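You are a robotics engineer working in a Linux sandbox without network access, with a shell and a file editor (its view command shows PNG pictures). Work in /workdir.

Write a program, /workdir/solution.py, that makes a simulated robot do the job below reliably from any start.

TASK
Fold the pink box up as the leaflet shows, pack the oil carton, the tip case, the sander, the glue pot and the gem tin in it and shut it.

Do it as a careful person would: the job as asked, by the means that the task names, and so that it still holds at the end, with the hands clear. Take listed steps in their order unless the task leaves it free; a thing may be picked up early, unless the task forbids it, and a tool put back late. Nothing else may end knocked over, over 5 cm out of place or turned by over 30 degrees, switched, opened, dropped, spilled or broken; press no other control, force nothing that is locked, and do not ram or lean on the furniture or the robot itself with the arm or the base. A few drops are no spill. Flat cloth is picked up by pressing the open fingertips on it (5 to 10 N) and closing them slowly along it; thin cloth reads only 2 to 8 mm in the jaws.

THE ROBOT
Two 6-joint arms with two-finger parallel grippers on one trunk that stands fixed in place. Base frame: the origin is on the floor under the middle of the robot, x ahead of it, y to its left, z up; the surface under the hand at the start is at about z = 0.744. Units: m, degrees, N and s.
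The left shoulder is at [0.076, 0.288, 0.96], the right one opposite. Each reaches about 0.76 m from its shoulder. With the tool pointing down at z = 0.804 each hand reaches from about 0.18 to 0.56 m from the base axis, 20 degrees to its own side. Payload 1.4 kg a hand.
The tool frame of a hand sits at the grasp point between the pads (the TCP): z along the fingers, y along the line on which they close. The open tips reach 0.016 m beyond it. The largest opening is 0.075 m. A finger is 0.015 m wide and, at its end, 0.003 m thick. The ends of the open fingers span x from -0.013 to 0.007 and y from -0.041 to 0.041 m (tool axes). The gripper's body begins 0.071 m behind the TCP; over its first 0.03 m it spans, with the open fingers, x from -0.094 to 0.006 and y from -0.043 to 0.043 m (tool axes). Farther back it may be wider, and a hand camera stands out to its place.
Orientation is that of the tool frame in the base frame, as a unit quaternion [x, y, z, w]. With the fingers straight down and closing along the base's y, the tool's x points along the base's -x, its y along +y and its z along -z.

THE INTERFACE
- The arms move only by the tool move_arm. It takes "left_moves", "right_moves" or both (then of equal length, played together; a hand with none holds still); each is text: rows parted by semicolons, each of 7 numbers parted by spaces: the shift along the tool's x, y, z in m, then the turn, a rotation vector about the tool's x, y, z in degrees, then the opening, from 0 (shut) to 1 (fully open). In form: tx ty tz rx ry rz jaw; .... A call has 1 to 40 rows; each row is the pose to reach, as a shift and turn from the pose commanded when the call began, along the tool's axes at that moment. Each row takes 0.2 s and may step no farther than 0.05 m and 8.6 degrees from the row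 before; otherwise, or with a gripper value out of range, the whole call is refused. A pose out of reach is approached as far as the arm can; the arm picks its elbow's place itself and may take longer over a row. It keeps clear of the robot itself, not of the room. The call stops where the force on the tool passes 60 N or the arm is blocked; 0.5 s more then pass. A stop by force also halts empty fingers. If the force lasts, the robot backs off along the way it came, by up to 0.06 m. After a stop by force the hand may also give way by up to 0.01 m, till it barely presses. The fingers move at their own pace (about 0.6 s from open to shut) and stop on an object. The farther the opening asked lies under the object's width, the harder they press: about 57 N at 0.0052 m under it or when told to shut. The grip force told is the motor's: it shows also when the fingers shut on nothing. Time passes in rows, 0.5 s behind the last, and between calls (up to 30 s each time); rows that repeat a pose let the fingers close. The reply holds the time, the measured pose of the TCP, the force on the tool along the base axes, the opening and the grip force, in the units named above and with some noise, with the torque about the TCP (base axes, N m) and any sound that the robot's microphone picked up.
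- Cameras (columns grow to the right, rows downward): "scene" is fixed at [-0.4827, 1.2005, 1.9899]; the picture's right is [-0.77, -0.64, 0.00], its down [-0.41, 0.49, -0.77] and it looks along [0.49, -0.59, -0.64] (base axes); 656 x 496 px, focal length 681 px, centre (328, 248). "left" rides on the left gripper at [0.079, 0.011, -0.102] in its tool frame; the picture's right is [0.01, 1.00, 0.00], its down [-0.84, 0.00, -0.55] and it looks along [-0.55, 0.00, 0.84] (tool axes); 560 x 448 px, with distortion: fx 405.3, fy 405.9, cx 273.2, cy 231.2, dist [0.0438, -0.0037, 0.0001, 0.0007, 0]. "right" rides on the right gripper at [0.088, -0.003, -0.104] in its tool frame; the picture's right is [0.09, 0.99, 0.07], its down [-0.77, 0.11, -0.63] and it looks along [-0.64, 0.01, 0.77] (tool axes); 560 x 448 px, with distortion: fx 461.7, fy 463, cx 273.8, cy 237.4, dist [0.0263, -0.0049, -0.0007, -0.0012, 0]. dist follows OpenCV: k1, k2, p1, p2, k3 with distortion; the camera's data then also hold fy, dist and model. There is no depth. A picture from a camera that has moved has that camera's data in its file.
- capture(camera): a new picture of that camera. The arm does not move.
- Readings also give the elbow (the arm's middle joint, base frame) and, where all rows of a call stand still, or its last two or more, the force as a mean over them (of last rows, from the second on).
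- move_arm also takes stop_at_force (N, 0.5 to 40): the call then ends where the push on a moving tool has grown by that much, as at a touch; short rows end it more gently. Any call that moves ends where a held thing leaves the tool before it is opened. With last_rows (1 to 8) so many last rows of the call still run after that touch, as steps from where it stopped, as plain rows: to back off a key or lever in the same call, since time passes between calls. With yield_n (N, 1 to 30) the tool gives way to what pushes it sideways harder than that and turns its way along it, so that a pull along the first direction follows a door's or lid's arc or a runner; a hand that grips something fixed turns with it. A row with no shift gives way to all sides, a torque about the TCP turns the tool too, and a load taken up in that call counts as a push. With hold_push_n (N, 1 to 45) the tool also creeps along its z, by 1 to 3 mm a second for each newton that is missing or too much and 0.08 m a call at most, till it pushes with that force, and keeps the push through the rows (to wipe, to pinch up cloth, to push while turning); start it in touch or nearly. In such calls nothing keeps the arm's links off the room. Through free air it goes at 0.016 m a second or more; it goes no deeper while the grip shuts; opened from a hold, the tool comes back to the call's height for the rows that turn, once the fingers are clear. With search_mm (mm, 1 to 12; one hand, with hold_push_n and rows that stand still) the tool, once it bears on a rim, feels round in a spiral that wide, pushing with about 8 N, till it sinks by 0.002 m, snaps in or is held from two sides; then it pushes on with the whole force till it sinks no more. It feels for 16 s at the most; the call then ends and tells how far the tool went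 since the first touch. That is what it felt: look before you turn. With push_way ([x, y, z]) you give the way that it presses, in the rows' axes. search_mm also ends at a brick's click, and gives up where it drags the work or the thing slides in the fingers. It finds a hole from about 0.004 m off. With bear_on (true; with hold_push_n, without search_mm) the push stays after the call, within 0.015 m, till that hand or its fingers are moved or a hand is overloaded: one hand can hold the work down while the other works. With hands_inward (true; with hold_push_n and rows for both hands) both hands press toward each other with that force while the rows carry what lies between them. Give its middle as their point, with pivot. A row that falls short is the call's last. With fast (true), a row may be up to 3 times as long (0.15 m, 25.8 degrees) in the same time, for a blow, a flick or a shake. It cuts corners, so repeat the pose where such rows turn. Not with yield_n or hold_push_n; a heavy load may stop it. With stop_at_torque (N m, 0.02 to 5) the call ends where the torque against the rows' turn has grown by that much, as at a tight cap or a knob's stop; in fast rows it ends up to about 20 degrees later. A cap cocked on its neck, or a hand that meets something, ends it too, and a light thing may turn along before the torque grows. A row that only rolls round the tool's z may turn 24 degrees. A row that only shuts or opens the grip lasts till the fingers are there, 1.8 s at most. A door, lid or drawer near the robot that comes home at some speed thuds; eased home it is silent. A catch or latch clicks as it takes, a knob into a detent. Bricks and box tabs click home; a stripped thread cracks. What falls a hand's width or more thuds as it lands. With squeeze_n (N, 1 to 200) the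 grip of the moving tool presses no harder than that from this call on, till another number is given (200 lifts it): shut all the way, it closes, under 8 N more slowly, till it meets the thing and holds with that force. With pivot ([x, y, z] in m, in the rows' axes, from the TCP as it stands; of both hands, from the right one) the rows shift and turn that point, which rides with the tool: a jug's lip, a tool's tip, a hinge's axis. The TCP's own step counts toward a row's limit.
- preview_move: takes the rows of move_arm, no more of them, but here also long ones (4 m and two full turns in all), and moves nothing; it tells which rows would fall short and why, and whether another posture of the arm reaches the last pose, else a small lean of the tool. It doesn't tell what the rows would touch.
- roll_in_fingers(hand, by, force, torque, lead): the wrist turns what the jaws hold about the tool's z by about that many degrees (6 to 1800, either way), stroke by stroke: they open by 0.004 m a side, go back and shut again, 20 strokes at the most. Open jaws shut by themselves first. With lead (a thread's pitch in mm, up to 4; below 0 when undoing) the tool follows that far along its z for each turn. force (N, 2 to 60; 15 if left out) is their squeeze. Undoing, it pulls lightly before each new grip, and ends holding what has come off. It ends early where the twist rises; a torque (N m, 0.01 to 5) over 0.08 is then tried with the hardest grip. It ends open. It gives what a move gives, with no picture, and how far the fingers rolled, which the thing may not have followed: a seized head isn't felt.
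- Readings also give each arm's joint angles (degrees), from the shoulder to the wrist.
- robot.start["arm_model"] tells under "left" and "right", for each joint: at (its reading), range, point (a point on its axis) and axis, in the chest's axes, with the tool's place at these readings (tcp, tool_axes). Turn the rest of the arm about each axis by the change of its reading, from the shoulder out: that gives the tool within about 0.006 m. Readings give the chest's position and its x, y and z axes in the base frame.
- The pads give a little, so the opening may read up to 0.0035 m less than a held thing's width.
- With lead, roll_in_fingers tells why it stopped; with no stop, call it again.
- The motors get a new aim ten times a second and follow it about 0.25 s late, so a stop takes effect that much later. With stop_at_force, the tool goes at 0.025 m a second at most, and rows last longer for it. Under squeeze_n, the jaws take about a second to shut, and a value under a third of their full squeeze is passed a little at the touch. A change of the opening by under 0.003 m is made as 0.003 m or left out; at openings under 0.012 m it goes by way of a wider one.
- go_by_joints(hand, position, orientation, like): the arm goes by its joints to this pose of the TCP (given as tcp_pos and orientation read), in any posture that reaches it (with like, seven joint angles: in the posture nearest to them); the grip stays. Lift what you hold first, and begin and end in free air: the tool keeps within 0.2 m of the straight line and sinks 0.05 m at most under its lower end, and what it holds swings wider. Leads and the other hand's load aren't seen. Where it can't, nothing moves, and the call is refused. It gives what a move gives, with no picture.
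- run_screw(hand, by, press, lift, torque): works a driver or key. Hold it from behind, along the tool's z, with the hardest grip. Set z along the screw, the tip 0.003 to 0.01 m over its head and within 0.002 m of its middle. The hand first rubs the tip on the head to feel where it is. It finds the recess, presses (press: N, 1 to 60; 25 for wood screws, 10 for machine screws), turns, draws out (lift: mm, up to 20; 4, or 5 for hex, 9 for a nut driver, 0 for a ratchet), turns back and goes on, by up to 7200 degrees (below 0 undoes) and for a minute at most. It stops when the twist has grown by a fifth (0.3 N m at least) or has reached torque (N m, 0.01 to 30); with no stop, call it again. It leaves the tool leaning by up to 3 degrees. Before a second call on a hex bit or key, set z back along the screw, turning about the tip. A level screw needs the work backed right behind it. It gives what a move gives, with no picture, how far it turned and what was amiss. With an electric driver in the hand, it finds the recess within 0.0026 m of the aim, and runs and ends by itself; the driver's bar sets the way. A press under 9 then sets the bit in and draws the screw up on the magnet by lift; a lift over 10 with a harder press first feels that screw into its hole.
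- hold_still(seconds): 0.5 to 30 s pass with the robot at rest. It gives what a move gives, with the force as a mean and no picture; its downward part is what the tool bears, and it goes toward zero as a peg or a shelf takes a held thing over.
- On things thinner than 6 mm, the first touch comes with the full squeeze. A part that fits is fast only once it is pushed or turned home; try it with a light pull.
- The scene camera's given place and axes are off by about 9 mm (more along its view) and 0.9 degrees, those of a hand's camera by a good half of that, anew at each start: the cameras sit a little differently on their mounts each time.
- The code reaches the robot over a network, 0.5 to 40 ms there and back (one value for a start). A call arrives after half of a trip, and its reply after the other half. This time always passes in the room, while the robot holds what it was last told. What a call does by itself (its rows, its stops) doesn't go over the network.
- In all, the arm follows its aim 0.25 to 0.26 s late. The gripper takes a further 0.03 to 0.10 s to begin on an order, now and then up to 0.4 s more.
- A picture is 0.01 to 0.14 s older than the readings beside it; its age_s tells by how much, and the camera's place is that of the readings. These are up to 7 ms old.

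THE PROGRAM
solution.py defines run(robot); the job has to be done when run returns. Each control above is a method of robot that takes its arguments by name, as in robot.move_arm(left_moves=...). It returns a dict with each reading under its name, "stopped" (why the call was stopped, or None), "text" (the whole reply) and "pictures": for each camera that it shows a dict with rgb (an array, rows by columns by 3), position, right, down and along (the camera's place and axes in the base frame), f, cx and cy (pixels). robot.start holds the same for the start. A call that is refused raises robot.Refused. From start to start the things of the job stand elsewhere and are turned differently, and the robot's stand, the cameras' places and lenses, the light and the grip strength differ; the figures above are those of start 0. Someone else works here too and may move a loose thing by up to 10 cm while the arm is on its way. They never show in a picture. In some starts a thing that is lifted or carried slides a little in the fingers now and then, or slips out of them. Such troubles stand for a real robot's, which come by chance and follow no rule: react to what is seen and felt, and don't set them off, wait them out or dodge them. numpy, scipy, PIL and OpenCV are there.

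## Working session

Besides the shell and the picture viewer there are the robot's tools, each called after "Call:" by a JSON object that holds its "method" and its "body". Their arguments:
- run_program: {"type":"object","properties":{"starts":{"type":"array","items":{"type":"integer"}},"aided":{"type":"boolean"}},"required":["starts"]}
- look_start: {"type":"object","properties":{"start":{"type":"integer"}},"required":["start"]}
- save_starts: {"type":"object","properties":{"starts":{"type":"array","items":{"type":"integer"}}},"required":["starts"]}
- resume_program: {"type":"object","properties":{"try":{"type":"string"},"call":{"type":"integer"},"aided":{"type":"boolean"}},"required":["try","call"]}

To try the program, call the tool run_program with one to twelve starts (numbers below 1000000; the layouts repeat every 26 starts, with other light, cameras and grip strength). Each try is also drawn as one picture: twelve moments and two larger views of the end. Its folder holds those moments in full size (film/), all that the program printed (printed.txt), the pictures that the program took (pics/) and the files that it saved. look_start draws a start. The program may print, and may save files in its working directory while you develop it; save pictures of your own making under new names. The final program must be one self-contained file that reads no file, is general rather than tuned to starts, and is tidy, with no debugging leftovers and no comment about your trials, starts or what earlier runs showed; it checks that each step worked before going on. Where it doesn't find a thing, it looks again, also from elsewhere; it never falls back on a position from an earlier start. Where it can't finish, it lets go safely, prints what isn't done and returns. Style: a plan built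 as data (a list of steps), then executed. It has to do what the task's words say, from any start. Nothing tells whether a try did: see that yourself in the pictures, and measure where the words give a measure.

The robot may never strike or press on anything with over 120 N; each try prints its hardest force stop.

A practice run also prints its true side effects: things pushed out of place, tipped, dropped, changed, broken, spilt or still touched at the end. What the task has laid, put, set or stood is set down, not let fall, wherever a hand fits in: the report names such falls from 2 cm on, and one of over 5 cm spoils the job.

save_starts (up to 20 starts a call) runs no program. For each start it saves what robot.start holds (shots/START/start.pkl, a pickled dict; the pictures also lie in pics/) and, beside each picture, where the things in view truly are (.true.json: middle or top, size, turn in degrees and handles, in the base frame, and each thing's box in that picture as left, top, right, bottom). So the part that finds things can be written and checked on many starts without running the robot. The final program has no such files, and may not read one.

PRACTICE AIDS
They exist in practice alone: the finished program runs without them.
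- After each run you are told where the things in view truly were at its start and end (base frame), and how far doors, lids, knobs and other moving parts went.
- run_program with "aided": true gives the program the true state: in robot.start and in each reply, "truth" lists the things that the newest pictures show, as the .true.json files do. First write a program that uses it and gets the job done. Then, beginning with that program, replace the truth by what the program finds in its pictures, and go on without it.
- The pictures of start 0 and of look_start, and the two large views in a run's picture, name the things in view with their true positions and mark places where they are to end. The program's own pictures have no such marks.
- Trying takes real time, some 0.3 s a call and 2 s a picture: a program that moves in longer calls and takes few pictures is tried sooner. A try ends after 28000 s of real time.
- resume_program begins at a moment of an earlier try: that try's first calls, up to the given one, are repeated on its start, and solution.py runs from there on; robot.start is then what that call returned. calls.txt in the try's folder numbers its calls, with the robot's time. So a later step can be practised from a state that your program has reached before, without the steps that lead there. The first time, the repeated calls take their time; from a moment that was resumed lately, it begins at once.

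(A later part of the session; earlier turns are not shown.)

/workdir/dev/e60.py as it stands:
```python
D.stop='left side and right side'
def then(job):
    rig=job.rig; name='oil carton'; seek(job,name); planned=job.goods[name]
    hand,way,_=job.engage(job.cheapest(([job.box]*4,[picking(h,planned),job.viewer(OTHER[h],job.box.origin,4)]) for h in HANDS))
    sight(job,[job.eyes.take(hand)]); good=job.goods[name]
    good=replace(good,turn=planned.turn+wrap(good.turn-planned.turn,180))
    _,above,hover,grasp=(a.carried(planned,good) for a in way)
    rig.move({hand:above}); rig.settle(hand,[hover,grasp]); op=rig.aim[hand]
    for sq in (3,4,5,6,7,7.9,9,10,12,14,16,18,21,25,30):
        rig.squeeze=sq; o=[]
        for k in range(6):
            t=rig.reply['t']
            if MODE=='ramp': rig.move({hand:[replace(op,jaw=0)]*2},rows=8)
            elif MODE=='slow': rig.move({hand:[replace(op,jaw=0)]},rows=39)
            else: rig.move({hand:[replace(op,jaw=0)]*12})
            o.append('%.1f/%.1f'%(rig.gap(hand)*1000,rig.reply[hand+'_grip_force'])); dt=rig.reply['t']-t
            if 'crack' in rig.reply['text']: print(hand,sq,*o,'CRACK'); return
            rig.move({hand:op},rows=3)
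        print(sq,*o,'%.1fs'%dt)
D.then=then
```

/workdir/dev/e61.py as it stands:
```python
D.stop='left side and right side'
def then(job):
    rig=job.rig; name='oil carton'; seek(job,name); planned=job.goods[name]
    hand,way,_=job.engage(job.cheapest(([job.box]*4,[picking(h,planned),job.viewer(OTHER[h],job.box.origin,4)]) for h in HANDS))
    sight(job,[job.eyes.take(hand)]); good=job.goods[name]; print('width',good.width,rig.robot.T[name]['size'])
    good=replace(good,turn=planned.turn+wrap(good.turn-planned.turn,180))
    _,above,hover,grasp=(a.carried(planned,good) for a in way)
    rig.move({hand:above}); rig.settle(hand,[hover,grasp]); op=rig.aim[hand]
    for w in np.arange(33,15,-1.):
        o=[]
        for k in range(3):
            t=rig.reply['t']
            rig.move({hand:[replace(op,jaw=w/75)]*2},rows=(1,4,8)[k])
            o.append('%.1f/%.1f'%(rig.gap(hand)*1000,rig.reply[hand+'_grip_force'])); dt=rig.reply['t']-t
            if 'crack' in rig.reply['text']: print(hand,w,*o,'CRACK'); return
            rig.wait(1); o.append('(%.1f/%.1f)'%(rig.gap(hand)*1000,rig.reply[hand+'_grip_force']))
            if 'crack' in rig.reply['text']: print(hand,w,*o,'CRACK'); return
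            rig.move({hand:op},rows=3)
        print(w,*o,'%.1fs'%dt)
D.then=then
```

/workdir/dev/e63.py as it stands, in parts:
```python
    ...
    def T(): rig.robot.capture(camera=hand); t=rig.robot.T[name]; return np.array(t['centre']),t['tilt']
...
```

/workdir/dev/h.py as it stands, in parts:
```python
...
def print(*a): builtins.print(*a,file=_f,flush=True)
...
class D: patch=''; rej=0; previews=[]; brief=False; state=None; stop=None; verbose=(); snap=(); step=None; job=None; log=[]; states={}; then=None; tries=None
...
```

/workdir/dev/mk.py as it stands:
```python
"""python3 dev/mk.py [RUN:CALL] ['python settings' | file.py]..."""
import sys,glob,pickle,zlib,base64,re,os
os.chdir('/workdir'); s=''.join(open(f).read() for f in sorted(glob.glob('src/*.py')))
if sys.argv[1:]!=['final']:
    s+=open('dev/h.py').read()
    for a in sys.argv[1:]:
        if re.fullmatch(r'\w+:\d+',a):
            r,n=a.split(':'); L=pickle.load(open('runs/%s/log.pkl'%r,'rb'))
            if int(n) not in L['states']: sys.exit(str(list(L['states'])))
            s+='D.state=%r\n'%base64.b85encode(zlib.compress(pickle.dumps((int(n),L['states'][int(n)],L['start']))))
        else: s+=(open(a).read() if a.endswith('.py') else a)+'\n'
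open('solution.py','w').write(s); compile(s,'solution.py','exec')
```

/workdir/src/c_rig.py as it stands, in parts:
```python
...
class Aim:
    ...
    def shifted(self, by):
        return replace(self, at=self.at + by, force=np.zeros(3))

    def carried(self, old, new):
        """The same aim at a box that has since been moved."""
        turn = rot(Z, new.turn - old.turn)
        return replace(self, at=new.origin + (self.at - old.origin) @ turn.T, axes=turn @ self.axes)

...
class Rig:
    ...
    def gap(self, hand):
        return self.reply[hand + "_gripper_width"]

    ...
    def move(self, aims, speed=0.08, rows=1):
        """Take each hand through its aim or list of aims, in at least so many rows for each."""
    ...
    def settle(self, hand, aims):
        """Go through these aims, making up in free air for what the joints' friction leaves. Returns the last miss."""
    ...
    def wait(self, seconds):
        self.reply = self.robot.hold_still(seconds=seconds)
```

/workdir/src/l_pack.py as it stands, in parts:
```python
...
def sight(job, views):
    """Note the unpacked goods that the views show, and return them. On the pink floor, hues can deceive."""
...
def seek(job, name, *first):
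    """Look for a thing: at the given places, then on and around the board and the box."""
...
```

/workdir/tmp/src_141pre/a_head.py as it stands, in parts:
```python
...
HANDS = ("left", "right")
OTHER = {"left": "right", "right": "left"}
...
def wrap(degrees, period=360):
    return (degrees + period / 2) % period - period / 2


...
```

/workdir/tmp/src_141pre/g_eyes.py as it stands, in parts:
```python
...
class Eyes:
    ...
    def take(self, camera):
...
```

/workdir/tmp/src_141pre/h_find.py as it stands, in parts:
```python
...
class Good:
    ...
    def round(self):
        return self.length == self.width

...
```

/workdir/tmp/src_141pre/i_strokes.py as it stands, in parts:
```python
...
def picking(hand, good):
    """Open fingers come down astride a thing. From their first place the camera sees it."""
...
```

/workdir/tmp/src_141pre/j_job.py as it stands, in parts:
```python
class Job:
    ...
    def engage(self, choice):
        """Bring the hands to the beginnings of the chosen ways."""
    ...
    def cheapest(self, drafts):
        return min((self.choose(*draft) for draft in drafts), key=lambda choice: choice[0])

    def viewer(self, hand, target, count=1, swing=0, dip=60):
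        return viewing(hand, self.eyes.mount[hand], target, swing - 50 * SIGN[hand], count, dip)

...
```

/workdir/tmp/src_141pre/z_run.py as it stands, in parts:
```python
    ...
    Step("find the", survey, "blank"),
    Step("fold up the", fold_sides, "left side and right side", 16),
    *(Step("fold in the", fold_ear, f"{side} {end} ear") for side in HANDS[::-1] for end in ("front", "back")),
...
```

Call:
{"method": "run_program", "body": {"starts": [68,44,52,72], "aided": true}}

```text
start 68: the program ran to its end; ended at 296 s after 205 calls; force stops 0; side effects: kit oil broken; picture: runs/141_start68/film.png
truly, at the start (base frame, m): pink box middle [0.443, 0.248, 0.735], turned -100.0 degrees; oil carton middle [0.475, 0.006, 0.753], turned 3.0 degrees; pink box inside top [0.445, 0.248, 0.737], turned -100.0 degrees; tip case middle [0.451, -0.056, 0.75], turned 158.0 degrees; sander middle [0.409, -0.113, 0.752], turned -175.0 degrees; glue pot middle [0.366, -0.218, 0.751], turned -100.0 degrees; gem tin middle [0.434, -0.16, 0.752], turned 41.0 degrees; pink box front wall middle [0.344, 0.265, 0.735], turned to -0.0 degrees (shut 90.0, open 0.0); pink box wall top middle [0.317, 0.27, 0.735], turned to -0.0 degrees (shut 90.0, open 0.0); pink box right front ear middle [0.321, 0.147, 0.735], turned to -0.0 degrees (shut 90.0, open 0.0); pink box inner wall middle [0.29, 0.275, 0.735], turned to -0.0 degrees (shut 90.0, open 0.0); pink box right side middle [0.422, 0.129, 0.735], turned to 0.0 degrees (shut 90.0, open 0.0); kit goods board middle [0.435, -0.109, 0.738], turned -17.0 degrees; pink box left front ear middle [0.363, 0.384, 0.735], turned to -0.0 degrees (shut 90.0, open 0.0); pink box left side middle [0.464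, 0.367, 0.735], turned to 0.0 degrees (shut 90.0, open 0.0); pink box back wall middle [0.542, 0.23, 0.735], turned to -0.0 degrees (shut 90.0, open 0.0)
truly, at the end (base frame, m): pink box middle [0.443, 0.248, 0.735], turned -100.0 degrees; oil carton middle [0.463, 0.008, 0.753], turned 3.0 degrees; pink box inside top [0.445, 0.248, 0.737], turned -100.0 degrees; tip case middle [0.452, -0.051, 0.75], turned 158.0 degrees; kit goods board middle [0.436, -0.1, 0.738], turned -17.0 degrees; pink box right back ear middle [0.521, 0.112, 0.735], turned to 0.0 degrees (shut 90.0, open 0.0); pink box right side middle [0.422, 0.129, 0.735], turned to 0.0 degrees (shut 90.0, open 0.0); pink box left front ear middle [0.363, 0.384, 0.735], turned to -0.0 degrees (shut 90.0, open 0.0); pink box front wall middle [0.344, 0.265, 0.735], turned to -0.0 degrees (shut 90.0, open 0.0); pink box wall top middle [0.317, 0.27, 0.735], turned to -0.0 degrees (shut 90.0, open 0.0); pink box right lid wing middle [0.62, 0.105, 0.735], turned to 0.0 degrees (shut 90.0, open 0.0); pink box inner wall middle [0.29, 0.275, 0.735], turned to -0.0 degrees (shut 90.0, open 0.0); pink box right front ear middle [0.321, 0.147, 0.735], turned to -0.0 degrees (shut 90.0, open 0.0); pink box left side middle [0.464, 0.367, 0.735], turned to 0.0 degrees (shut 90.0, open 0.0); pink box back wall middle [0.542, 0.23, 0.735], turned to -0.0 degrees (shut 90.0, open 0.0); pink box lid middle [0.636, 0.214, 0.735], turned to -0.0 degrees (shut 90.0, open 0.0)
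truly, parts that move: pink box front wall turns from 90 (shut) to 0 (open) degrees: -0 at the start, -0 to -0 on the way, -0 at the end; pink box wall top turns from 90 (shut) to 0 (open) degrees: -0 at the start, -0 to -0 on the way, -0 at the end; pink box right front ear turns from 90 (shut) to 0 (open) degrees: -0 at the start, -0 to -0 on the way, -0 at the end; pink box inner wall turns from 90 (shut) to 0 (open) degrees: -0 at the start, -0 to -0 on the way, -0 at the end; pink box right side turns from 90 (shut) to 0 (open) degrees: 0 at the start, 0 to 0 on the way, 0 at the end; pink box left front ear turns from 90 (shut) to 0 (open) degrees: -0 at the start, -0 to -0 on the way, -0 at the end; pink box left side turns from 90 (shut) to 0 (open) degrees: 0 at the start, 0 to 0 on the way, 0 at the end; pink box back wall turns from 90 (shut) to 0 (open) degrees: -0 at the start, -0 to -0 on the way, -0 at the end

start 44: the program ran to its end; ended at 238 s after 186 calls; force stops 0; side effects: kit oil broken; picture: runs/141_start44/film.png
truly, at the start (base frame, m): pink box middle [0.424, 0.254, 0.744], turned -100.0 degrees; oil carton middle [0.626, -0.046, 0.761], turned 86.0 degrees; pink box inside top [0.426, 0.253, 0.746], turned -100.0 degrees; tip case middle [0.578, -0.074, 0.76], turned -89.0 degrees; sander middle [0.507, -0.103, 0.761], turned -74.0 degrees; glue pot middle [0.402, -0.1, 0.761], turned -8.0 degrees; gem tin middle [0.463, -0.101, 0.761], turned -28.0 degrees; pink box right front ear middle [0.303, 0.152, 0.744], turned to -0.0 degrees (shut 90.0, open 0.0); pink box right side middle [0.404, 0.135, 0.744], turned to 0.0 degrees (shut 90.0, open 0.0); pink box front wall middle [0.325, 0.271, 0.744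], turned to -0.0 degrees (shut 90.0, open 0.0); pink box wall top middle [0.298, 0.275, 0.744], turned to -0.0 degrees (shut 90.0, open 0.0); pink box inner wall middle [0.271, 0.28, 0.744], turned to -0.0 degrees (shut 90.0, open 0.0); kit goods board middle [0.515, -0.09, 0.748], turned -81.0 degrees; pink box right back ear middle [0.502, 0.118, 0.744], turned to 0.0 degrees (shut 90.0, open 0.0); pink box back wall middle [0.523, 0.237, 0.744], turned to -0.0 degrees (shut 90.0, open 0.0); pink box left front ear middle [0.344, 0.39, 0.744], turned to -0.0 degrees (shut 90.0, open 0.0)
truly, at the end (base frame, m): pink box middle [0.424, 0.254, 0.744], turned -100.0 degrees; oil carton middle [0.644, -0.035, 0.761], turned 85.0 degrees; pink box inside top [0.426, 0.253, 0.746], turned -100.0 degrees; tip case middle [0.575, -0.074, 0.76], turned -89.0 degrees; sander middle [0.504, -0.102, 0.761], turned -74.0 degrees; gem tin middle [0.461, -0.101, 0.761], turned -27.0 degrees; kit goods board middle [0.511, -0.089, 0.748], turned -80.0 degrees; pink box right lid wing middle [0.602, 0.111, 0.744], turned to 0.0 degrees (shut 90.0, open 0.0); pink box front wall middle [0.325, 0.271, 0.744], turned to -0.0 degrees (shut 90.0, open 0.0); pink box right back ear middle [0.502, 0.118, 0.744], turned to 0.0 degrees (shut 90.0, open 0.0); pink box wall top middle [0.298, 0.275, 0.744], turned to -0.0 degrees (shut 90.0, open 0.0); pink box left front ear middle [0.344, 0.39, 0.744], turned to -0.0 degrees (shut 90.0, open 0.0); pink box inner wall middle [0.271, 0.28, 0.744], turned to -0.0 degrees (shut 90.0, open 0.0); pink t-shirt middle [0.794, -0.192, 0.786], its own corners (two of the hem, then the upper outer ends) [[0.7, -0.203, 0.746], [0.803, -0.173, 0.744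], [0.717, -0.323, 0.755], [0.723, -0.134, 0.744]], the middle of its top edge [0.905, -0.22, 0.747], 12% lying open; pink box left side middle [0.445, 0.373, 0.744], turned to 0.0 degrees (shut 90.0, open 0.0); pink box right front ear middle [0.303, 0.152, 0.744], turned to -0.0 degrees (shut 90.0, open 0.0)
truly, parts that move: pink box right front ear turns from 90 (shut) to 0 (open) degrees: -0 at the start, -0 to -0 on the way, -0 at the end; pink box right side turns from 90 (shut) to 0 (open) degrees: 0 at the start, 0 to 0 on the way, 0 at the end; pink box front wall turns from 90 (shut) to 0 (open) degrees: -0 at the start, -0 to -0 on the way, -0 at the end; pink box wall top turns from 90 (shut) to 0 (open) degrees: -0 at the start, -0 to -0 on the way, -0 at the end; pink box inner wall turns from 90 (shut) to 0 (open) degrees: -0 at the start, -0 to -0 on the way, -0 at the end; pink box right back ear turns from 90 (shut) to 0 (open) degrees: 0 at the start, 0 to 0 on the way, 0 at the end; pink box back wall turns from 90 (shut) to 0 (open) degrees: -0 at the start, -0 to -0 on the way, -0 at the end; pink box left front ear turns from 90 (shut) to 0 (open) degrees: -0 at the start, -0 to -0 on the way, -0 at the end

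start 52: the program ran to its end; ended at 180 s after 154 calls; force stops 0; side effects: none; picture: runs/141_start52/film.png
truly, at the start (base frame, m): pink box middle [0.391, 0.14, 0.746], turned -95.0 degrees; oil carton middle [0.503, -0.237, 0.761], turned 67.0 degrees; pink box inside top [0.393, 0.14, 0.747], turned -95.0 degrees; tip case middle [0.432, -0.192, 0.761], turned -121.0 degrees; sander middle [0.386, -0.177, 0.762], turned -115.0 degrees; glue pot middle [0.342, -0.166, 0.762], turned -162.0 degrees; gem tin middle [0.307, -0.115, 0.762], turned 36.0 degrees; pink box right front ear middle [0.278, 0.03, 0.746], turned to -0.0 degrees (shut 90.0, open 0.0); pink box front wall middle [0.291, 0.15, 0.746], turned to -0.0 degrees (shut 90.0, open 0.0); pink box right side middle [0.38, 0.02, 0.746], turned to 0.0 degrees (shut 90.0, open 0.0); pink box wall top middle [0.264, 0.153, 0.746], turned to -0.0 degrees (shut 90.0, open 0.0); pink box inner wall middle [0.237, 0.155, 0.746], turned to 0.0 degrees (shut 90.0, open 0.0); pink box right back ear middle [0.48, 0.011, 0.746], turned to 0.0 degrees (shut 90.0, open 0.0); pink box back wall middle [0.492, 0.131, 0.746], turned to -0.0 degrees (shut 90.0, open 0.0); pink box left front ear middle [0.301, 0.27, 0.746], turned to -0.0 degrees (shut 90.0, open 0.0); pink box left side middle [0.403, 0.26, 0.746], turned to 0.0 degrees (shut 90.0, open 0.0)
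truly, at the end (base frame, m): pink box middle [0.391, 0.14, 0.746], turned -95.0 degrees; oil carton middle [0.501, -0.239, 0.761], turned 67.0 degrees; pink box inside top [0.393, 0.14, 0.747], turned -95.0 degrees; tip case middle [0.432, -0.192, 0.761], turned -121.0 degrees; sander middle [0.386, -0.176, 0.762], turned -115.0 degrees; kit goods board middle [0.389, -0.184, 0.748], turned -111.0 degrees; pink t-shirt middle [0.685, -0.266, 0.788], its own corners (two of the hem, then the upper outer ends) [[0.592, -0.279, 0.747], [0.695, -0.248, 0.746], [0.612, -0.399, 0.756], [0.614, -0.211, 0.745]], the middle of its top edge [0.797, -0.292, 0.749], 12% lying open; pink box left front ear middle [0.301, 0.27, 0.746], turned to -0.0 degrees (shut 90.0, open 0.0); pink box left side middle [0.403, 0.26, 0.746], turned to 0.0 degrees (shut 90.0, open 0.0); pink box front wall middle [0.291, 0.15, 0.746], turned to -0.0 degrees (shut 90.0, open 0.0); pink box wall top middle [0.264, 0.153, 0.746], turned to -0.0 degrees (shut 90.0, open 0.0); pink box inner wall middle [0.237, 0.155, 0.746], turned to 0.0 degrees (shut 90.0, open 0.0); pink box right back ear middle [0.48, 0.011, 0.746], turned to 0.0 degrees (shut 90.0, open 0.0); pink box left back ear middle [0.503, 0.251, 0.746], turned to 0.0 degrees (shut 90.0, open 0.0); pink box right lid wing middle [0.579, 0.011, 0.746], turned to 0.0 degrees (shut 90.0, open 0.0); pink box back wall middle [0.492, 0.131, 0.746], turned to -0.0 degrees (shut 90.0, open 0.0)
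truly, parts that move: pink box right front ear turns from 90 (shut) to 0 (open) degrees: -0 at the start, -0 to -0 on the way, -0 at the end; pink box front wall turns from 90 (shut) to 0 (open) degrees: -0 at the start, -0 to -0 on the way, -0 at the end; pink box right side turns from 90 (shut) to 0 (open) degrees: 0 at the start, 0 to 0 on the way, 0 at the end; pink box wall top turns from 90 (shut) to 0 (open) degrees: -0 at the start, -0 to -0 on the way, -0 at the end; pink box inner wall turns from 90 (shut) to 0 (open) degrees: 0 at the start, 0 to 0 on the way, 0 at the end; pink box right back ear turns from 90 (shut) to 0 (open) degrees: 0 at the start, 0 to 0 on the way, 0 at the end; pink box back wall turns from 90 (shut) to 0 (open) degrees: -0 at the start, -0 to -0 on the way, -0 at the end; pink box left front ear turns from 90 (shut) to 0 (open) degrees: -0 at the start, -0 to -0 on the way, -0 at the end

start 72: the program ran to its end; ended at 187 s after 158 calls; force stops 0; side effects: none; picture: runs/141_start72/film.png
truly, at the start (base frame, m): pink box middle [0.435, 0.09, 0.737], turned -7.0 degrees; oil carton middle [0.505, -0.335, 0.754], turned 31.0 degrees; pink box inside top [0.435, 0.092, 0.739], turned -7.0 degrees; tip case middle [0.46, -0.302, 0.753], turned -134.0 degrees; sander middle [0.438, -0.253, 0.755], turned -125.0 degrees; glue pot middle [0.372, -0.139, 0.754], turned 21.0 degrees; gem tin middle [0.363, -0.2, 0.754], turned 162.0 degrees; pink box left front ear middle [0.303, 0.003, 0.737], turned to -0.0 degrees (shut 90.0, open 0.0); pink box left side middle [0.315, 0.105, 0.737], turned to 0.0 degrees (shut 90.0, open 0.0); pink box front wall middle [0.423, -0.01, 0.737], turned to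 -0.0 degrees (shut 90.0, open 0.0); pink box wall top middle [0.42, -0.037, 0.737], turned to -0.0 degrees (shut 90.0, open 0.0); pink box left back ear middle [0.327, 0.204, 0.737], turned to 0.0 degrees (shut 90.0, open 0.0); pink box inner wall middle [0.417, -0.064, 0.737], turned to -0.0 degrees (shut 90.0, open 0.0); pink box back wall middle [0.447, 0.19, 0.737], turned to -0.0 degrees (shut 90.0, open 0.0); pink box left lid wing middle [0.349, 0.301, 0.737], turned to 0.0 degrees (shut 90.0, open 0.0); pink box right front ear middle [0.543, -0.026, 0.737], turned to -0.0 degrees (shut 90.0, open 0.0)
truly, at the end (base frame, m): pink box middle [0.435, 0.09, 0.737], turned -7.0 degrees; oil carton middle [0.498, -0.341, 0.754], turned 30.0 degrees; pink box inside top [0.435, 0.092, 0.739], turned -7.0 degrees; tip case middle [0.462, -0.306, 0.753], turned -133.0 degrees; sander middle [0.442, -0.258, 0.755], turned -125.0 degrees; glue pot middle [0.375, -0.144, 0.754], turned 21.0 degrees; kit goods board middle [0.434, -0.264, 0.741], turned -146.0 degrees; pink box left back ear middle [0.327, 0.204, 0.737], turned to 0.0 degrees (shut 90.0, open 0.0); pink box back wall middle [0.447, 0.19, 0.737], turned to -0.0 degrees (shut 90.0, open 0.0); pink t-shirt middle [0.707, -0.336, 0.779], its own corners (two of the hem, then the upper outer ends) [[0.613, -0.339, 0.739], [0.718, -0.318, 0.737], [0.621, -0.461, 0.748], [0.642, -0.273, 0.737]], the middle of its top edge [0.816, -0.373, 0.74], 12% lying open; pink box left lid wing middle [0.349, 0.301, 0.737], turned to 0.0 degrees (shut 90.0, open 0.0); pink box left side middle [0.315, 0.105, 0.737], turned to 0.0 degrees (shut 90.0, open 0.0); pink box lid middle [0.458, 0.285, 0.737], turned to 0.0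 degrees (shut 90.0, open 0.0); pink box right back ear middle [0.567, 0.176, 0.737], turned to 0.0 degrees (shut 90.0, open 0.0); pink box lid flap middle [0.469, 0.376, 0.737], turned to 0.0 degrees (shut 90.0, open 0.0); pink box left front ear middle [0.303, 0.003, 0.737], turned to -0.0 degrees (shut 90.0, open 0.0)
truly, parts that move: pink box left front ear turns from 90 (shut) to 0 (open) degrees: -0 at the start, -0 to -0 on the way, -0 at the end; pink box left side turns from 90 (shut) to 0 (open) degrees: 0 at the start, 0 to 0 on the way, 0 at the end; pink box front wall turns from 90 (shut) to 0 (open) degrees: -0 at the start, -0 to -0 on the way, -0 at the end; pink box wall top turns from 90 (shut) to 0 (open) degrees: -0 at the start, -0 to -0 on the way, -0 at the end; pink box left back ear turns from 90 (shut) to 0 (open) degrees: 0 at the start, 0 to 0 on the way, 0 at the end; pink box inner wall turns from 90 (shut) to 0 (open) degrees: -0 at the start, -0 to -0 on the way, -0 at the end; pink box back wall turns from 90 (shut) to 0 (open) degrees: -0 at the start, -0 to -0 on the way, -0 at the end; pink box left lid wing turns from 90 (shut) to 0 (open) degrees: 0 at the start, 0 to 0 on the way, 0 at the end
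```

```bash
cd /workdir && for s in 68 44 52 72; do echo "-- $s"; sed -n '/== end/,$p' runs/141_start$s/log.txt | cut -c1-200 | tr '\n' '~' | sed 's/\\~ */ /g' | tr '~' '\n'; done
```

```text
-- 68
== end #49 t29 cpu8
  sight v28 gem -1,1,0 tip -1,-0,-0 san -1,-0,0
  sight v31 oil -1,3,0 tip -0,3,1
  sight v32 oil -2,3,-0 tip -5,3,1
width 0.0305132 [0.07, 0.03, 0.019] right
    settle 0,0,0 e 0,0,-0  !! 78 heard: crack stopped in row 6 (right hand): the held thing left the tool; the commanded pose is now the measured one
  !! 85 stopped in row 6 (right hand): the held thing left the tool; the commanded pose is now the measured one
    settle 0,0,0 e -5,-1,-3  17.5 18.8/6.7 18.8/7.2 -2,1,69 0
    settle 1,1,0 e 0,1,-0  settle 0,0,0 e -4,-2,-5  17.7 18.8/7.3 18.8/7.3 0,1,71 0
    settle 1,-0,0 e 1,-0,0  settle 2,1,0 e -1,-0,0  17.9 18.8/4.5 18.8/4.5 -2,1,65 1
    settle 0,0,0 e -0,2,-0  settle 0,0,0 e -4,-0,-4  18.1 18.8/4.3 18.8/4.3 0,-1,69 0
    settle 0,0,0 e 0,1,0  settle 0,0,0 e -1,1,-3  18.3 18.8/4.4 18.8/4.0 -2,5,71 0
== then #205
-- 44
== end #49 t29 cpu8
  sight v28 gem -9,0,0 glu -9,0,0 tip -10,2,1 san -8,2,1
  sight v31 oil -10,0,1 tip -9,-0,0 san -8,-0,1
  sight v32 oil -9,7,1
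width 0.029700521 [0.07, 0.03, 0.018] right
    settle 0,0,0 e -1,0,-1  settle 2,-0,0 e -3,1,-7  31.7 30.4/7.3 30.4/7.1 -3,2,73 0
    settle 2,0,0 e 2,-0,-2  settle 3,-2,0 e -1,-2,-5  28.9 29.4/4.2 29.4/4.0 -1,1,68 1
    settle 1,-0,2 e 0,-1,-2  !! 105 heard: crack
  !! 112 stopped in row 5 (right hand): the held thing left the tool; the commanded pose is now the measured one
    settle 3,-1,0 e -1,0,-4  17.1 18.5/7.2 18.5/7.4 -3,2,72 3
    settle 3,-1,5 e 1,-1,2  settle 0,0,0 e -1,-1,-3  16.3 15.7/0.1 15.7/0.1 5,0,0 3
    settle 1,0,1 e 2,-1,0  settle 1,-0,0 e 3,-2,3  16.5 17.1/0.1 17.1/0.0 -1,1,0 3
== then #186
-- 52
== end #49 t28 cpu8
  sight v28 gem -10,-0,0 glu -10,-1,0 tip -10,-2,0 san -10,-1,-1
  sight v31 gem -11,-1,0 glu -11,-0,0
  sight v34 oil -7,-1,0 tip -7,-1,0 san -8,0,-1
  sight v35 oil -8,-0,0 tip -11,-5,-0
width 0.03296381 [0.074, 0.032, 0.017] right
    settle 0,0,0 e -2,0,-1  settle 0,0,0 e -1,-0,-1  30.0 31.3/9.2 31.3/9.7 0,3,70 0
    settle 0,0,0 e 1,-0,2  settle 0,0,0 e -3,-1,-3  30.2 31.5/9.0 31.5/9.3 2,0,74 0
    settle 0,0,0 e -1,-1,2  settle 0,0,0 e -2,-1,1  30.4 31.5/7.6 31.5/7.8 1,0,66 1
    settle 0,0,0 e -0,-1,-0  !! 131 stopped in row 6 (right hand): the held thing left the tool; the commanded pose is now the measured one
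    settle 0,0,0 e -3,-1,-3  30.6 29.2/46.4 29.2/46.0 -1,-1,70 0
    settle 0,0,0 e -1,-2,-1  settle 0,0,0 e -2,-1,-2  30.8 30.2/10.8 30.2/10.5 1,0,70 0
== then #154
-- 72
== end #49 t30 cpu8
  sight v28 gem -8,-5,0 tip -10,-7,-1 san -9,-6,0
  sight v31 glu -8,-3,0 gem -8,-3,0
  sight v34 oil -8,-5,0 tip -9,-5,0 san -9,-6,-1
  sight v35 oil -5,-4,-1 san -7,-2,-1
width 0.032573786 [0.073, 0.031, 0.018] right
    settle 2,-0,0 e 0,-1,0  settle 1,1,0 e -2,2,-0  30.6 31.1/3.9 31.1/4.5 0,0,67 0
    settle 0,0,0 e -1,-0,-1  settle 0,0,0 e -2,1,-3  30.8 30.4/18.3 30.4/18.4 -1,1,73 0
    settle -0,-0,-4 e 0,0,2  !! 117 stopped in row 6 (right hand): the held thing left the tool; the commanded pose is now the measured one
    settle 0,0,0 e -1,-1,3  30.0 29.8/51.8 29.8/51.8 -1,-2,61 1
    settle 0,0,0 e -1,0,-1  !! 134 stopped in row 6 (right hand): the held thing left the tool; the commanded pose is now the measured one
    settle 2,-0,0 e -2,1,-4  30.2 29.8/51.6 29.8/51.5 1,1,74 0
    settle 0,0,0 e 1,0,1  !! 152 stopped in row 6 (right hand): the held thing left the tool; the commanded pose is now the measured one
    settle 0,0,0 e -2,-2,0  30.4 29.8/51.4 29.8/51.8 -4,-3,68 0
== then #158
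```

```bash
cd /workdir && tail -n 14 dev/e60.py; echo ------; tail -n 14 dev/e61.py; ls runs | tail -22 | tr '\n' ' '; for r in runs/13[789]_*; do echo "-- $r"; sed -n '/^width/,$p' $r/log.txt | cut -c1-260 | head -24; done
```

```text
    _,above,hover,grasp=(a.carried(planned,good) for a in way)
    rig.move({hand:above}); rig.settle(hand,[hover,grasp]); op=rig.aim[hand]
    for sq in (3,4,5,6,7,7.9,9,10,12,14,16,18,21,25,30):
        rig.squeeze=sq; o=[]
        for k in range(6):
            t=rig.reply['t']
            if MODE=='ramp': rig.move({hand:[replace(op,jaw=0)]*2},rows=8)
            elif MODE=='slow': rig.move({hand:[replace(op,jaw=0)]},rows=39)
            else: rig.move({hand:[replace(op,jaw=0)]*12})
            o.append('%.1f/%.1f'%(rig.gap(hand)*1000,rig.reply[hand+'_grip_force'])); dt=rig.reply['t']-t
            if 'crack' in rig.reply['text']: print(hand,sq,*o,'CRACK'); return
            rig.move({hand:op},rows=3)
        print(sq,*o,'%.1fs'%dt)
D.then=then
------
    _,above,hover,grasp=(a.carried(planned,good) for a in way)
    rig.move({hand:above}); rig.settle(hand,[hover,grasp]); op=rig.aim[hand]
    for w in np.arange(33,15,-1.):
        o=[]
        for k in range(3):
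            t=rig.reply['t']
            rig.move({hand:[replace(op,jaw=w/75)]*2},rows=(1,4,8)[k])
            o.append('%.1f/%.1f'%(rig.gap(hand)*1000,rig.reply[hand+'_grip_force'])); dt=rig.reply['t']-t
            if 'crack' in rig.reply['text']: print(hand,w,*o,'CRACK'); return
            rig.wait(1); o.append('(%.1f/%.1f)'%(rig.gap(hand)*1000,rig.reply[hand+'_grip_force']))
            if 'crack' in rig.reply['text']: print(hand,w,*o,'CRACK'); return
            rig.move({hand:op},rows=3)
        print(w,*o,'%.1fs'%dt)
D.then=then
136_start52 136_start59 136_start61 136_start65 136_start68 136_start71 136_start72 136_start74 136_start75 136_start76 137_start44 137_start68 138_start44 138_start68 139_start44 139_start68 140_start44 140_start68 141_start44 141_start52 141_start68 141_start72 -- runs/137_start44
-- runs/137_start68
-- runs/138_start44
-- runs/138_start68
-- runs/139_start44
width 0.029725516 [0.07, 0.03, 0.018]
    settle 1,-0,0 e 0,-1,-1 \
33.0 32.9/0.0 (32.9/0.0) 32.9/0.1 (32.9/0.0) 32.9/0.0 (32.9/0.1) 3.7s
32.0 32.2/2.1 (32.2/1.5) 30.8/6.6 (30.8/6.7) 31.8/0.3 (31.8/0.5) 3.7s
31.0 30.8/1.0 (30.8/1.5) 31.5/2.5 (31.5/2.3) 30.1/7.3 (30.1/7.2) 4.0s
30.0 30.4/1.8 (30.4/2.7) 29.0/7.6 (29.0/7.7) 30.4/1.0 (30.4/1.1) 8.6s
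  !! 106 stopped in row 2 (right hand): the held thing left the tool; the commanded pose is now the measured one
  !! 110 heard: crack
right 29.0 28.3/7.7 (28.3/8.2) 29.0/0.1 CRACK
== then #110
-- runs/139_start68
width 0.030355295 [0.07, 0.03, 0.019]
    settle 0,0,0 e 0,-0,-0 \
33.0 32.8/0.2 (32.8/0.0) 32.8/0.0 (32.8/0.0) 33.2/0.1 (33.2/0.0) 3.8s
32.0 32.2/0.0 (32.2/0.0) 32.2/0.0 (32.2/0.0) 31.2/0.1 (31.2/0.0) 3.8s
31.0 31.2/0.1 (31.2/0.1) 31.2/0.1 (31.2/0.0) 31.2/0.1 (31.2/0.1) 3.8s
30.0 30.0/0.2 (30.0/0.2) 30.0/0.1 (30.0/0.1) 29.6/2.3 (29.6/2.7) 3.9s
29.0 29.2/4.1 (29.2/4.5) 28.4/11.0 (28.4/10.4) 29.2/3.2 (29.2/3.3) 3.8s
28.0 29.0/4.6 (29.0/5.1) 28.8/5.6 (28.8/5.1) 28.8/5.3 (28.8/5.4) 3.8s
27.0 28.6/9.1 (28.6/9.8) 28.6/10.8 (28.6/10.5) 28.4/11.2 (28.4/11.0) 3.8s
26.0 27.6/12.5 (27.6/11.7) 27.6/11.6 (27.6/11.4) 27.6/11.5 (27.6/10.7) 3.8s
25.0 27.0/12.7 (27.0/13.0) 27.2/11.4 (27.2/11.8) 26.4/13.4 (26.4/13.0) 3.8s
24.0 26.0/13.8 (26.0/14.0) 26.2/11.7 (26.2/11.8) 25.8/14.5 (25.8/15.0) 3.7s
  !! 161 heard: crack
right 23.0 25.6/14.7 CRACK
== then #161
```

```bash
cd /workdir && ls runs/141_start72; grep -n -E "^ *(11[3-9])[^0-9]" runs/141_start72/calls.txt | cut -c1-420
```

```text
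calls.txt
film
film.png
log.pkl
log.txt
pics
printed.txt
solution.py
113:113 114.6 s move_arm
114:114 116.5 s move_arm
115:115 118.3 s move_arm
116:116 120.2 s move_arm
117:117 122.3 s move_arm
118:118 123.1 s move_arm
119:119 125.0 s move_arm
```

```bash
cd /workdir && cat > dev/e64.py <<'E'
D.stop='left side and right side'
def then(job):
    rig=job.rig; name='oil carton'; seek(job,name); planned=job.goods[name]
    hand,way,_=job.engage(job.cheapest(([job.box]*4,[picking(h,planned),job.viewer(OTHER[h],job.box.origin,4)]) for h in HANDS))
    sight(job,[job.eyes.take(hand)]); good=job.goods[name]; print('width',good.width,rig.robot.T[name]['size'],hand)
    good=replace(good,turn=planned.turn+wrap(good.turn-planned.turn,180))
    _,above,hover,grasp=(a.carried(planned,good) for a in way)
    def R(): return '%.1f/%.1f'%(rig.gap(hand)*1000,rig.reply[hand+'_grip_force'])+('CRACK' if 'crack' in rig.reply['text'] else '')
    def J(x): rig.move({hand:replace(rig.aim[hand],jaw=x/75)})
    rig.move({hand:above}); w=round(good.width*1000)
    for more in (4,6,10):
        o=[]; t=rig.reply['t']
        for g in np.arange(w+3,w-9,-0.5):
            J(g+more); J(g); o.append('%.1f'%(rig.gap(hand)*1000-g))
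        print('air',more,*o,'%.1fs'%((rig.reply['t']-t)/48))
    rig.move({hand:above})
    for k in range(8):
        rig.settle(hand,[hover,grasp.shifted(0.002*Z)]); o=[]
        for g in np.arange(w+3,w-4,-0.5):
            J(g+(4,6)[k%2]); J(g); o.append('%.1f:'%g+R())
            if 'CRACK' in o[-1]: print(*o); return
            if rig.reply[hand+'_grip_force']>3.5: break
        rig.wait(1); print(*o[-4:],R()); J(w+19)
D.then=then
E
python3 dev/mk.py dev/e64.py
```

```text
(no output)
```

Call:
{"method": "run_program", "body": {"starts": [68,44,72], "aided": true}}

```text
start 68: the program ran to its end; ended at 391 s after 423 calls; force stops 0; side effects: the hand isn't clear of kit tips; picture: runs/142_start68/film.png
truly, at the start (base frame, m): pink box middle [0.443, 0.248, 0.735], turned -100.0 degrees; oil carton middle [0.475, 0.006, 0.753], turned 3.0 degrees; pink box inside top [0.445, 0.248, 0.737], turned -100.0 degrees; tip case middle [0.451, -0.056, 0.75], turned 158.0 degrees; sander middle [0.409, -0.113, 0.752], turned -175.0 degrees; glue pot middle [0.366, -0.218, 0.751], turned -100.0 degrees; gem tin middle [0.434, -0.16, 0.752], turned 41.0 degrees; pink box front wall middle [0.344, 0.265, 0.735], turned to -0.0 degrees (shut 90.0, open 0.0); pink box wall top middle [0.317, 0.27, 0.735], turned to -0.0 degrees (shut 90.0, open 0.0); pink box right front ear middle [0.321, 0.147, 0.735], turned to -0.0 degrees (shut 90.0, open 0.0); pink box inner wall middle [0.29, 0.275, 0.735], turned to -0.0 degrees (shut 90.0, open 0.0); pink box right side middle [0.422, 0.129, 0.735], turned to 0.0 degrees (shut 90.0, open 0.0); kit goods board middle [0.435, -0.109, 0.738], turned -17.0 degrees; pink box left front ear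 middle [0.363, 0.384, 0.735], turned to -0.0 degrees (shut 90.0, open 0.0); pink box left side middle [0.464, 0.367, 0.735], turned to 0.0 degrees (shut 90.0, open 0.0); pink box back wall middle [0.542, 0.23, 0.735], turned to -0.0 degrees (shut 90.0, open 0.0)
truly, at the end (base frame, m): pink box middle [0.443, 0.248, 0.735], turned -100.0 degrees; oil carton middle [0.476, 0.005, 0.753], turned 3.0 degrees; pink box inside top [0.445, 0.248, 0.737], turned -100.0 degrees; tip case middle [0.451, -0.051, 0.75], turned 158.0 degrees; kit goods board middle [0.436, -0.1, 0.738], turned -17.0 degrees; pink box right back ear middle [0.521, 0.112, 0.735], turned to 0.0 degrees (shut 90.0, open 0.0); pink box right side middle [0.422, 0.129, 0.735], turned to 0.0 degrees (shut 90.0, open 0.0); pink box left front ear middle [0.363, 0.384, 0.735], turned to -0.0 degrees (shut 90.0, open 0.0); pink box right lid wing middle [0.62, 0.105, 0.735], turned to 0.0 degrees (shut 90.0, open 0.0); pink box front wall middle [0.344, 0.265, 0.735], turned to -0.0 degrees (shut 90.0, open 0.0); pink box wall top middle [0.317, 0.27, 0.735], turned to -0.0 degrees (shut 90.0, open 0.0); pink box inner wall middle [0.29, 0.275, 0.735], turned to -0.0 degrees (shut 90.0, open 0.0); pink box right front ear middle [0.321, 0.147, 0.735], turned to -0.0 degrees (shut 90.0, open 0.0); pink box left side middle [0.464, 0.367, 0.735], turned to 0.0 degrees (shut 90.0, open 0.0); pink box back wall middle [0.542, 0.23, 0.735], turned to -0.0 degrees (shut 90.0, open 0.0); pink box lid middle [0.636, 0.214, 0.735], turned to -0.0 degrees (shut 90.0, open 0.0)
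truly, parts that move: pink box front wall turns from 90 (shut) to 0 (open) degrees: -0 at the start, -0 to -0 on the way, -0 at the end; pink box wall top turns from 90 (shut) to 0 (open) degrees: -0 at the start, -0 to -0 on the way, -0 at the end; pink box right front ear turns from 90 (shut) to 0 (open) degrees: -0 at the start, -0 to -0 on the way, -0 at the end; pink box inner wall turns from 90 (shut) to 0 (open) degrees: -0 at the start, -0 to -0 on the way, -0 at the end; pink box right side turns from 90 (shut) to 0 (open) degrees: 0 at the start, 0 to 0 on the way, 0 at the end; pink box left front ear turns from 90 (shut) to 0 (open) degrees: -0 at the start, -0 to -0 on the way, -0 at the end; pink box left side turns from 90 (shut) to 0 (open) degrees: 0 at the start, 0 to 0 on the way, 0 at the end; pink box back wall turns from 90 (shut) to 0 (open) degrees: -0 at the start, -0 to -0 on the way, -0 at the end

start 44: the program ran to its end; ended at 190 s after 226 calls; force stops 0; side effects: kit oil broken; kit oil is still touched; picture: runs/142_start44/film.png
truly, at the start (base frame, m): pink box middle [0.424, 0.254, 0.744], turned -100.0 degrees; oil carton middle [0.626, -0.046, 0.761], turned 86.0 degrees; pink box inside top [0.426, 0.253, 0.746], turned -100.0 degrees; tip case middle [0.578, -0.074, 0.76], turned -89.0 degrees; sander middle [0.507, -0.103, 0.761], turned -74.0 degrees; glue pot middle [0.402, -0.1, 0.761], turned -8.0 degrees; gem tin middle [0.463, -0.101, 0.761], turned -28.0 degrees; pink box right front ear middle [0.303, 0.152, 0.744], turned to -0.0 degrees (shut 90.0, open 0.0); pink box right side middle [0.404, 0.135, 0.744], turned to 0.0 degrees (shut 90.0, open 0.0); pink box front wall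 middle [0.325, 0.271, 0.744], turned to -0.0 degrees (shut 90.0, open 0.0); pink box wall top middle [0.298, 0.275, 0.744], turned to -0.0 degrees (shut 90.0, open 0.0); pink box inner wall middle [0.271, 0.28, 0.744], turned to -0.0 degrees (shut 90.0, open 0.0); kit goods board middle [0.515, -0.09, 0.748], turned -81.0 degrees; pink box right back ear middle [0.502, 0.118, 0.744], turned to 0.0 degrees (shut 90.0, open 0.0); pink box back wall middle [0.523, 0.237, 0.744], turned to -0.0 degrees (shut 90.0, open 0.0); pink box left front ear middle [0.344, 0.39, 0.744], turned to -0.0 degrees (shut 90.0, open 0.0)
truly, at the end (base frame, m): pink box middle [0.424, 0.254, 0.744], turned -100.0 degrees; oil carton middle [0.63, -0.046, 0.761], turned 86.0 degrees; pink box inside top [0.426, 0.253, 0.746], turned -100.0 degrees; tip case middle [0.578, -0.074, 0.76], turned -89.0 degrees; sander middle [0.507, -0.103, 0.761], turned -74.0 degrees; gem tin middle [0.463, -0.101, 0.761], turned -28.0 degrees; kit goods board middle [0.515, -0.09, 0.748], turned -81.0 degrees; pink box right lid wing middle [0.602, 0.111, 0.744], turned to 0.0 degrees (shut 90.0, open 0.0); pink box right back ear middle [0.502, 0.118, 0.744], turned to 0.0 degrees (shut 90.0, open 0.0); pink box front wall middle [0.325, 0.271, 0.744], turned to -0.0 degrees (shut 90.0, open 0.0); pink box wall top middle [0.298, 0.275, 0.744], turned to -0.0 degrees (shut 90.0, open 0.0); pink box left front ear middle [0.344, 0.39, 0.744], turned to -0.0 degrees (shut 90.0, open 0.0); pink t-shirt middle [0.794, -0.192, 0.786], its own corners (two of the hem, then the upper outer ends) [[0.7, -0.203, 0.746], [0.803, -0.173, 0.744], [0.717, -0.323, 0.755], [0.723, -0.134, 0.744]], the middle of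 its top edge [0.905, -0.22, 0.747], 12% lying open; pink box inner wall middle [0.271, 0.28, 0.744], turned to -0.0 degrees (shut 90.0, open 0.0); pink box left side middle [0.445, 0.373, 0.744], turned to 0.0 degrees (shut 90.0, open 0.0); pink box right front ear middle [0.303, 0.152, 0.744], turned to -0.0 degrees (shut 90.0, open 0.0)
truly, parts that move: pink box right front ear turns from 90 (shut) to 0 (open) degrees: -0 at the start, -0 to -0 on the way, -0 at the end; pink box right side turns from 90 (shut) to 0 (open) degrees: 0 at the start, 0 to 0 on the way, 0 at the end; pink box front wall turns from 90 (shut) to 0 (open) degrees: -0 at the start, -0 to -0 on the way, -0 at the end; pink box wall top turns from 90 (shut) to 0 (open) degrees: -0 at the start, -0 to -0 on the way, -0 at the end; pink box inner wall turns from 90 (shut) to 0 (open) degrees: -0 at the start, -0 to -0 on the way, -0 at the end; pink box right back ear turns from 90 (shut) to 0 (open) degrees: 0 at the start, 0 to 0 on the way, 0 at the end; pink box back wall turns from 90 (shut) to 0 (open) degrees: -0 at the start, -0 to -0 on the way, -0 at the end; pink box left front ear turns from 90 (shut) to 0 (open) degrees: -0 at the start, -0 to -0 on the way, -0 at the end

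start 72: the program ran to its end; ended at 419 s after 442 calls; force stops 0; side effects: the hand isn't clear of kit tips; picture: runs/142_start72/film.png
truly, at the start (base frame, m): pink box middle [0.435, 0.09, 0.737], turned -7.0 degrees; oil carton middle [0.505, -0.335, 0.754], turned 31.0 degrees; pink box inside top [0.435, 0.092, 0.739], turned -7.0 degrees; tip case middle [0.46, -0.302, 0.753], turned -134.0 degrees; sander middle [0.438, -0.253, 0.755], turned -125.0 degrees; glue pot middle [0.372, -0.139, 0.754], turned 21.0 degrees; gem tin middle [0.363, -0.2, 0.754], turned 162.0 degrees; pink box left front ear middle [0.303, 0.003, 0.737], turned to -0.0 degrees (shut 90.0, open 0.0); pink box left side middle [0.315, 0.105, 0.737], turned to 0.0 degrees (shut 90.0, open 0.0); pink box front wall middle [0.423, -0.01, 0.737], turned to -0.0 degrees (shut 90.0, open 0.0); pink box wall top middle [0.42, -0.037, 0.737], turned to -0.0 degrees (shut 90.0, open 0.0); pink box left back ear middle [0.327, 0.204, 0.737], turned to 0.0 degrees (shut 90.0, open 0.0); pink box inner wall middle [0.417, -0.064, 0.737], turned to -0.0 degrees (shut 90.0, open 0.0); pink box back wall middle [0.447, 0.19, 0.737], turned to -0.0 degrees (shut 90.0, open 0.0); pink box left lid wing middle [0.349, 0.301, 0.737], turned to 0.0 degrees (shut 90.0, open 0.0); pink box right front ear middle [0.543, -0.026, 0.737], turned to -0.0 degrees (shut 90.0, open 0.0)
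truly, at the end (base frame, m): pink box middle [0.435, 0.09, 0.737], turned -7.0 degrees; oil carton middle [0.506, -0.334, 0.754], turned 31.0 degrees; pink box inside top [0.435, 0.092, 0.739], turned -7.0 degrees; tip case middle [0.458, -0.307, 0.753], turned -130.0 degrees; sander middle [0.447, -0.266, 0.755], turned -125.0 degrees; glue pot middle [0.38, -0.151, 0.754], turned 20.0 degrees; kit goods board middle [0.44, -0.272, 0.741], turned -146.0 degrees; pink box left back ear middle [0.327, 0.204, 0.737], turned to 0.0 degrees (shut 90.0, open 0.0); pink box back wall middle [0.447, 0.19, 0.737], turned to -0.0 degrees (shut 90.0, open 0.0); pink t-shirt middle [0.707, -0.336, 0.779], its own corners (two of the hem, then the upper outer ends) [[0.613, -0.339, 0.739], [0.718, -0.318, 0.737], [0.621, -0.461, 0.748], [0.642, -0.273, 0.737]], the middle of its top edge [0.816, -0.373, 0.74], 12% lying open; pink box left lid wing middle [0.349, 0.301, 0.737], turned to 0.0 degrees (shut 90.0, open 0.0); pink box left side middle [0.315, 0.105, 0.737], turned to 0.0 degrees (shut 90.0, open 0.0); pink box lid middle [0.458, 0.285, 0.737], turned to 0.0 degrees (shut 90.0, open 0.0); pink box right back ear middle [0.567, 0.176, 0.737], turned to 0.0 degrees (shut 90.0, open 0.0); pink box lid flap middle [0.469, 0.376, 0.737], turned to 0.0 degrees (shut 90.0, open 0.0); pink box left front ear middle [0.303, 0.003, 0.737], turned to -0.0 degrees (shut 90.0, open 0.0)
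truly, parts that move: pink box left front ear turns from 90 (shut) to 0 (open) degrees: -0 at the start, -0 to -0 on the way, -0 at the end; pink box left side turns from 90 (shut) to 0 (open) degrees: 0 at the start, 0 to 0 on the way, 0 at the end; pink box front wall turns from 90 (shut) to 0 (open) degrees: -0 at the start, -0 to -0 on the way, -0 at the end; pink box wall top turns from 90 (shut) to 0 (open) degrees: -0 at the start, -0 to -0 on the way, -0 at the end; pink box left back ear turns from 90 (shut) to 0 (open) degrees: 0 at the start, 0 to 0 on the way, 0 at the end; pink box inner wall turns from 90 (shut) to 0 (open) degrees: -0 at the start, -0 to -0 on the way, -0 at the end; pink box back wall turns from 90 (shut) to 0 (open) degrees: -0 at the start, -0 to -0 on the way, -0 at the end; pink box left lid wing turns from 90 (shut) to 0 (open) degrees: 0 at the start, 0 to 0 on the way, 0 at the end
```

```bash
cd /workdir && for r in runs/142_*; do echo "-- $r"; sed -n '/^width/,$p' $r/log.txt | grep -v settle| cut -c1-260 | head -24; done
```

```text
-- runs/142_start44
width 0.02976523 [0.07, 0.03, 0.018] right
air 4 -0.1 -0.7 -0.2 0.3 0.1 0.6 0.1 -0.5 0.0 0.5 0.0 0.5 -0.1 -0.6 -0.1 0.4 -0.2 0.3 0.1 -0.4 0.1 0.6 0.0 0.5 1.0s
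air 6 -0.1 -0.7 -0.2 0.3 0.1 0.6 0.1 -0.5 0.0 0.5 0.0 0.5 -0.1 -0.6 -0.1 0.4 -0.2 0.3 0.1 -0.4 0.1 0.6 0.0 0.5 0.9s
air 10 -0.1 -0.7 -0.2 0.3 0.1 0.6 0.1 -0.5 0.0 0.5 0.0 0.5 -0.1 -0.6 -0.1 0.4 -0.2 0.3 0.1 -0.4 0.1 0.6 0.0 0.5 0.9s
  !! 226 heard: crack
33.0:32.9/0.0 32.5:31.8/0.1 32.0:32.2/1.1 31.5:31.1/0.9 31.0:30.4/0.1CRACK
== then #226
-- runs/142_start68
width 0.030693095 [0.07, 0.03, 0.019] right
air 4 -0.2 0.3 -0.2 0.3 -0.2 0.3 -0.2 0.3 -0.2 0.3 -0.2 0.3 -0.2 0.3 -0.2 0.3 -0.2 0.3 -0.2 0.3 -0.2 0.3 -0.2 0.3 1.0s
air 6 -0.2 0.3 -0.2 0.3 -0.2 0.3 -0.2 0.3 -0.2 0.3 -0.2 0.3 -0.2 0.3 -0.2 0.3 -0.2 0.3 -0.2 0.3 -0.2 0.3 -0.2 0.3 0.9s
air 10 -0.2 0.3 -0.2 0.3 -0.2 0.3 -0.2 0.3 -0.2 0.3 -0.2 0.3 -0.2 0.3 -0.2 0.3 -0.2 0.3 -0.2 0.3 -0.2 0.3 -0.2 0.3 0.9s
31.0:30.8/0.1 30.5:30.8/0.1 30.0:30.0/0.0 29.5:28.8/10.7 28.8/10.2
30.0:29.8/1.2 29.5:30.0/0.3 29.0:29.6/2.9 28.5:29.2/4.5 29.2/4.4
30.5:30.4/0.1 30.0:30.4/0.1 29.5:29.6/1.6 29.0:29.2/4.1 29.2/3.9
30.5:30.4/0.0 30.0:30.4/0.1 29.5:29.6/1.8 29.0:29.4/3.7 29.2/4.1
30.5:30.4/0.0 30.0:30.4/0.2 29.5:29.6/1.3 29.0:29.2/3.8 29.2/3.6
30.5:30.4/0.1 30.0:30.4/0.1 29.5:29.6/2.2 29.0:29.2/4.2 29.2/4.4
30.0:30.4/0.1 29.5:29.6/1.4 29.0:29.4/3.4 28.5:29.2/5.1 29.2/4.7
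30.5:30.4/0.0 30.0:30.4/0.0 29.5:29.6/1.8 29.0:29.2/3.8 29.2/4.1
== then #423
-- runs/142_start72
width 0.03254348 [0.073, 0.031, 0.018] right
air 4 0.3 -0.2 0.3 -0.3 0.2 -0.1 0.4 -0.2 0.3 -0.2 0.3 -0.3 0.2 -0.1 0.4 -0.2 0.3 -0.2 0.3 -0.3 0.2 -0.3 0.2 -0.1 1.0s
air 6 0.3 -0.2 0.3 -0.3 0.2 -0.1 0.4 -0.2 0.3 -0.2 0.3 -0.3 0.2 -0.1 0.4 -0.2 0.3 -0.2 0.3 -0.3 0.2 -0.3 0.2 -0.1 0.9s
air 10 0.3 -0.2 0.3 -0.3 0.2 -0.1 0.4 -0.2 0.3 -0.2 0.3 -0.3 0.2 -0.1 0.4 -0.2 0.3 -0.2 0.3 -0.3 0.2 -0.3 0.2 -0.1 0.9s
32.0:32.3/0.1 31.5:31.5/0.1 31.0:31.5/0.1 30.5:31.1/3.6 31.1/3.3
32.0:31.9/0.0 31.5:31.9/0.0 31.0:31.1/0.7 30.5:31.1/4.9 31.1/4.4
32.0:32.1/0.1 31.5:31.3/0.1 31.0:31.3/0.0 30.5:31.1/5.3 31.1/5.0
32.0:32.1/0.2 31.5:31.1/0.5 31.0:31.3/0.1 30.5:31.1/4.0 31.1/4.6
32.0:31.7/0.1 31.5:31.7/0.0 31.0:31.1/2.1 30.5:30.9/4.6 31.1/4.9
32.0:31.5/0.1 31.5:31.5/0.0 31.0:31.1/2.5 30.5:30.9/4.7 30.9/5.1
32.0:32.1/0.1 31.5:31.1/0.2 31.0:31.3/0.0 30.5:31.1/4.5 31.1/5.1
32.0:31.9/0.0 31.5:31.9/0.0 31.0:31.1/1.0 30.5:31.1/4.7 31.1/4.7
== then #442
```

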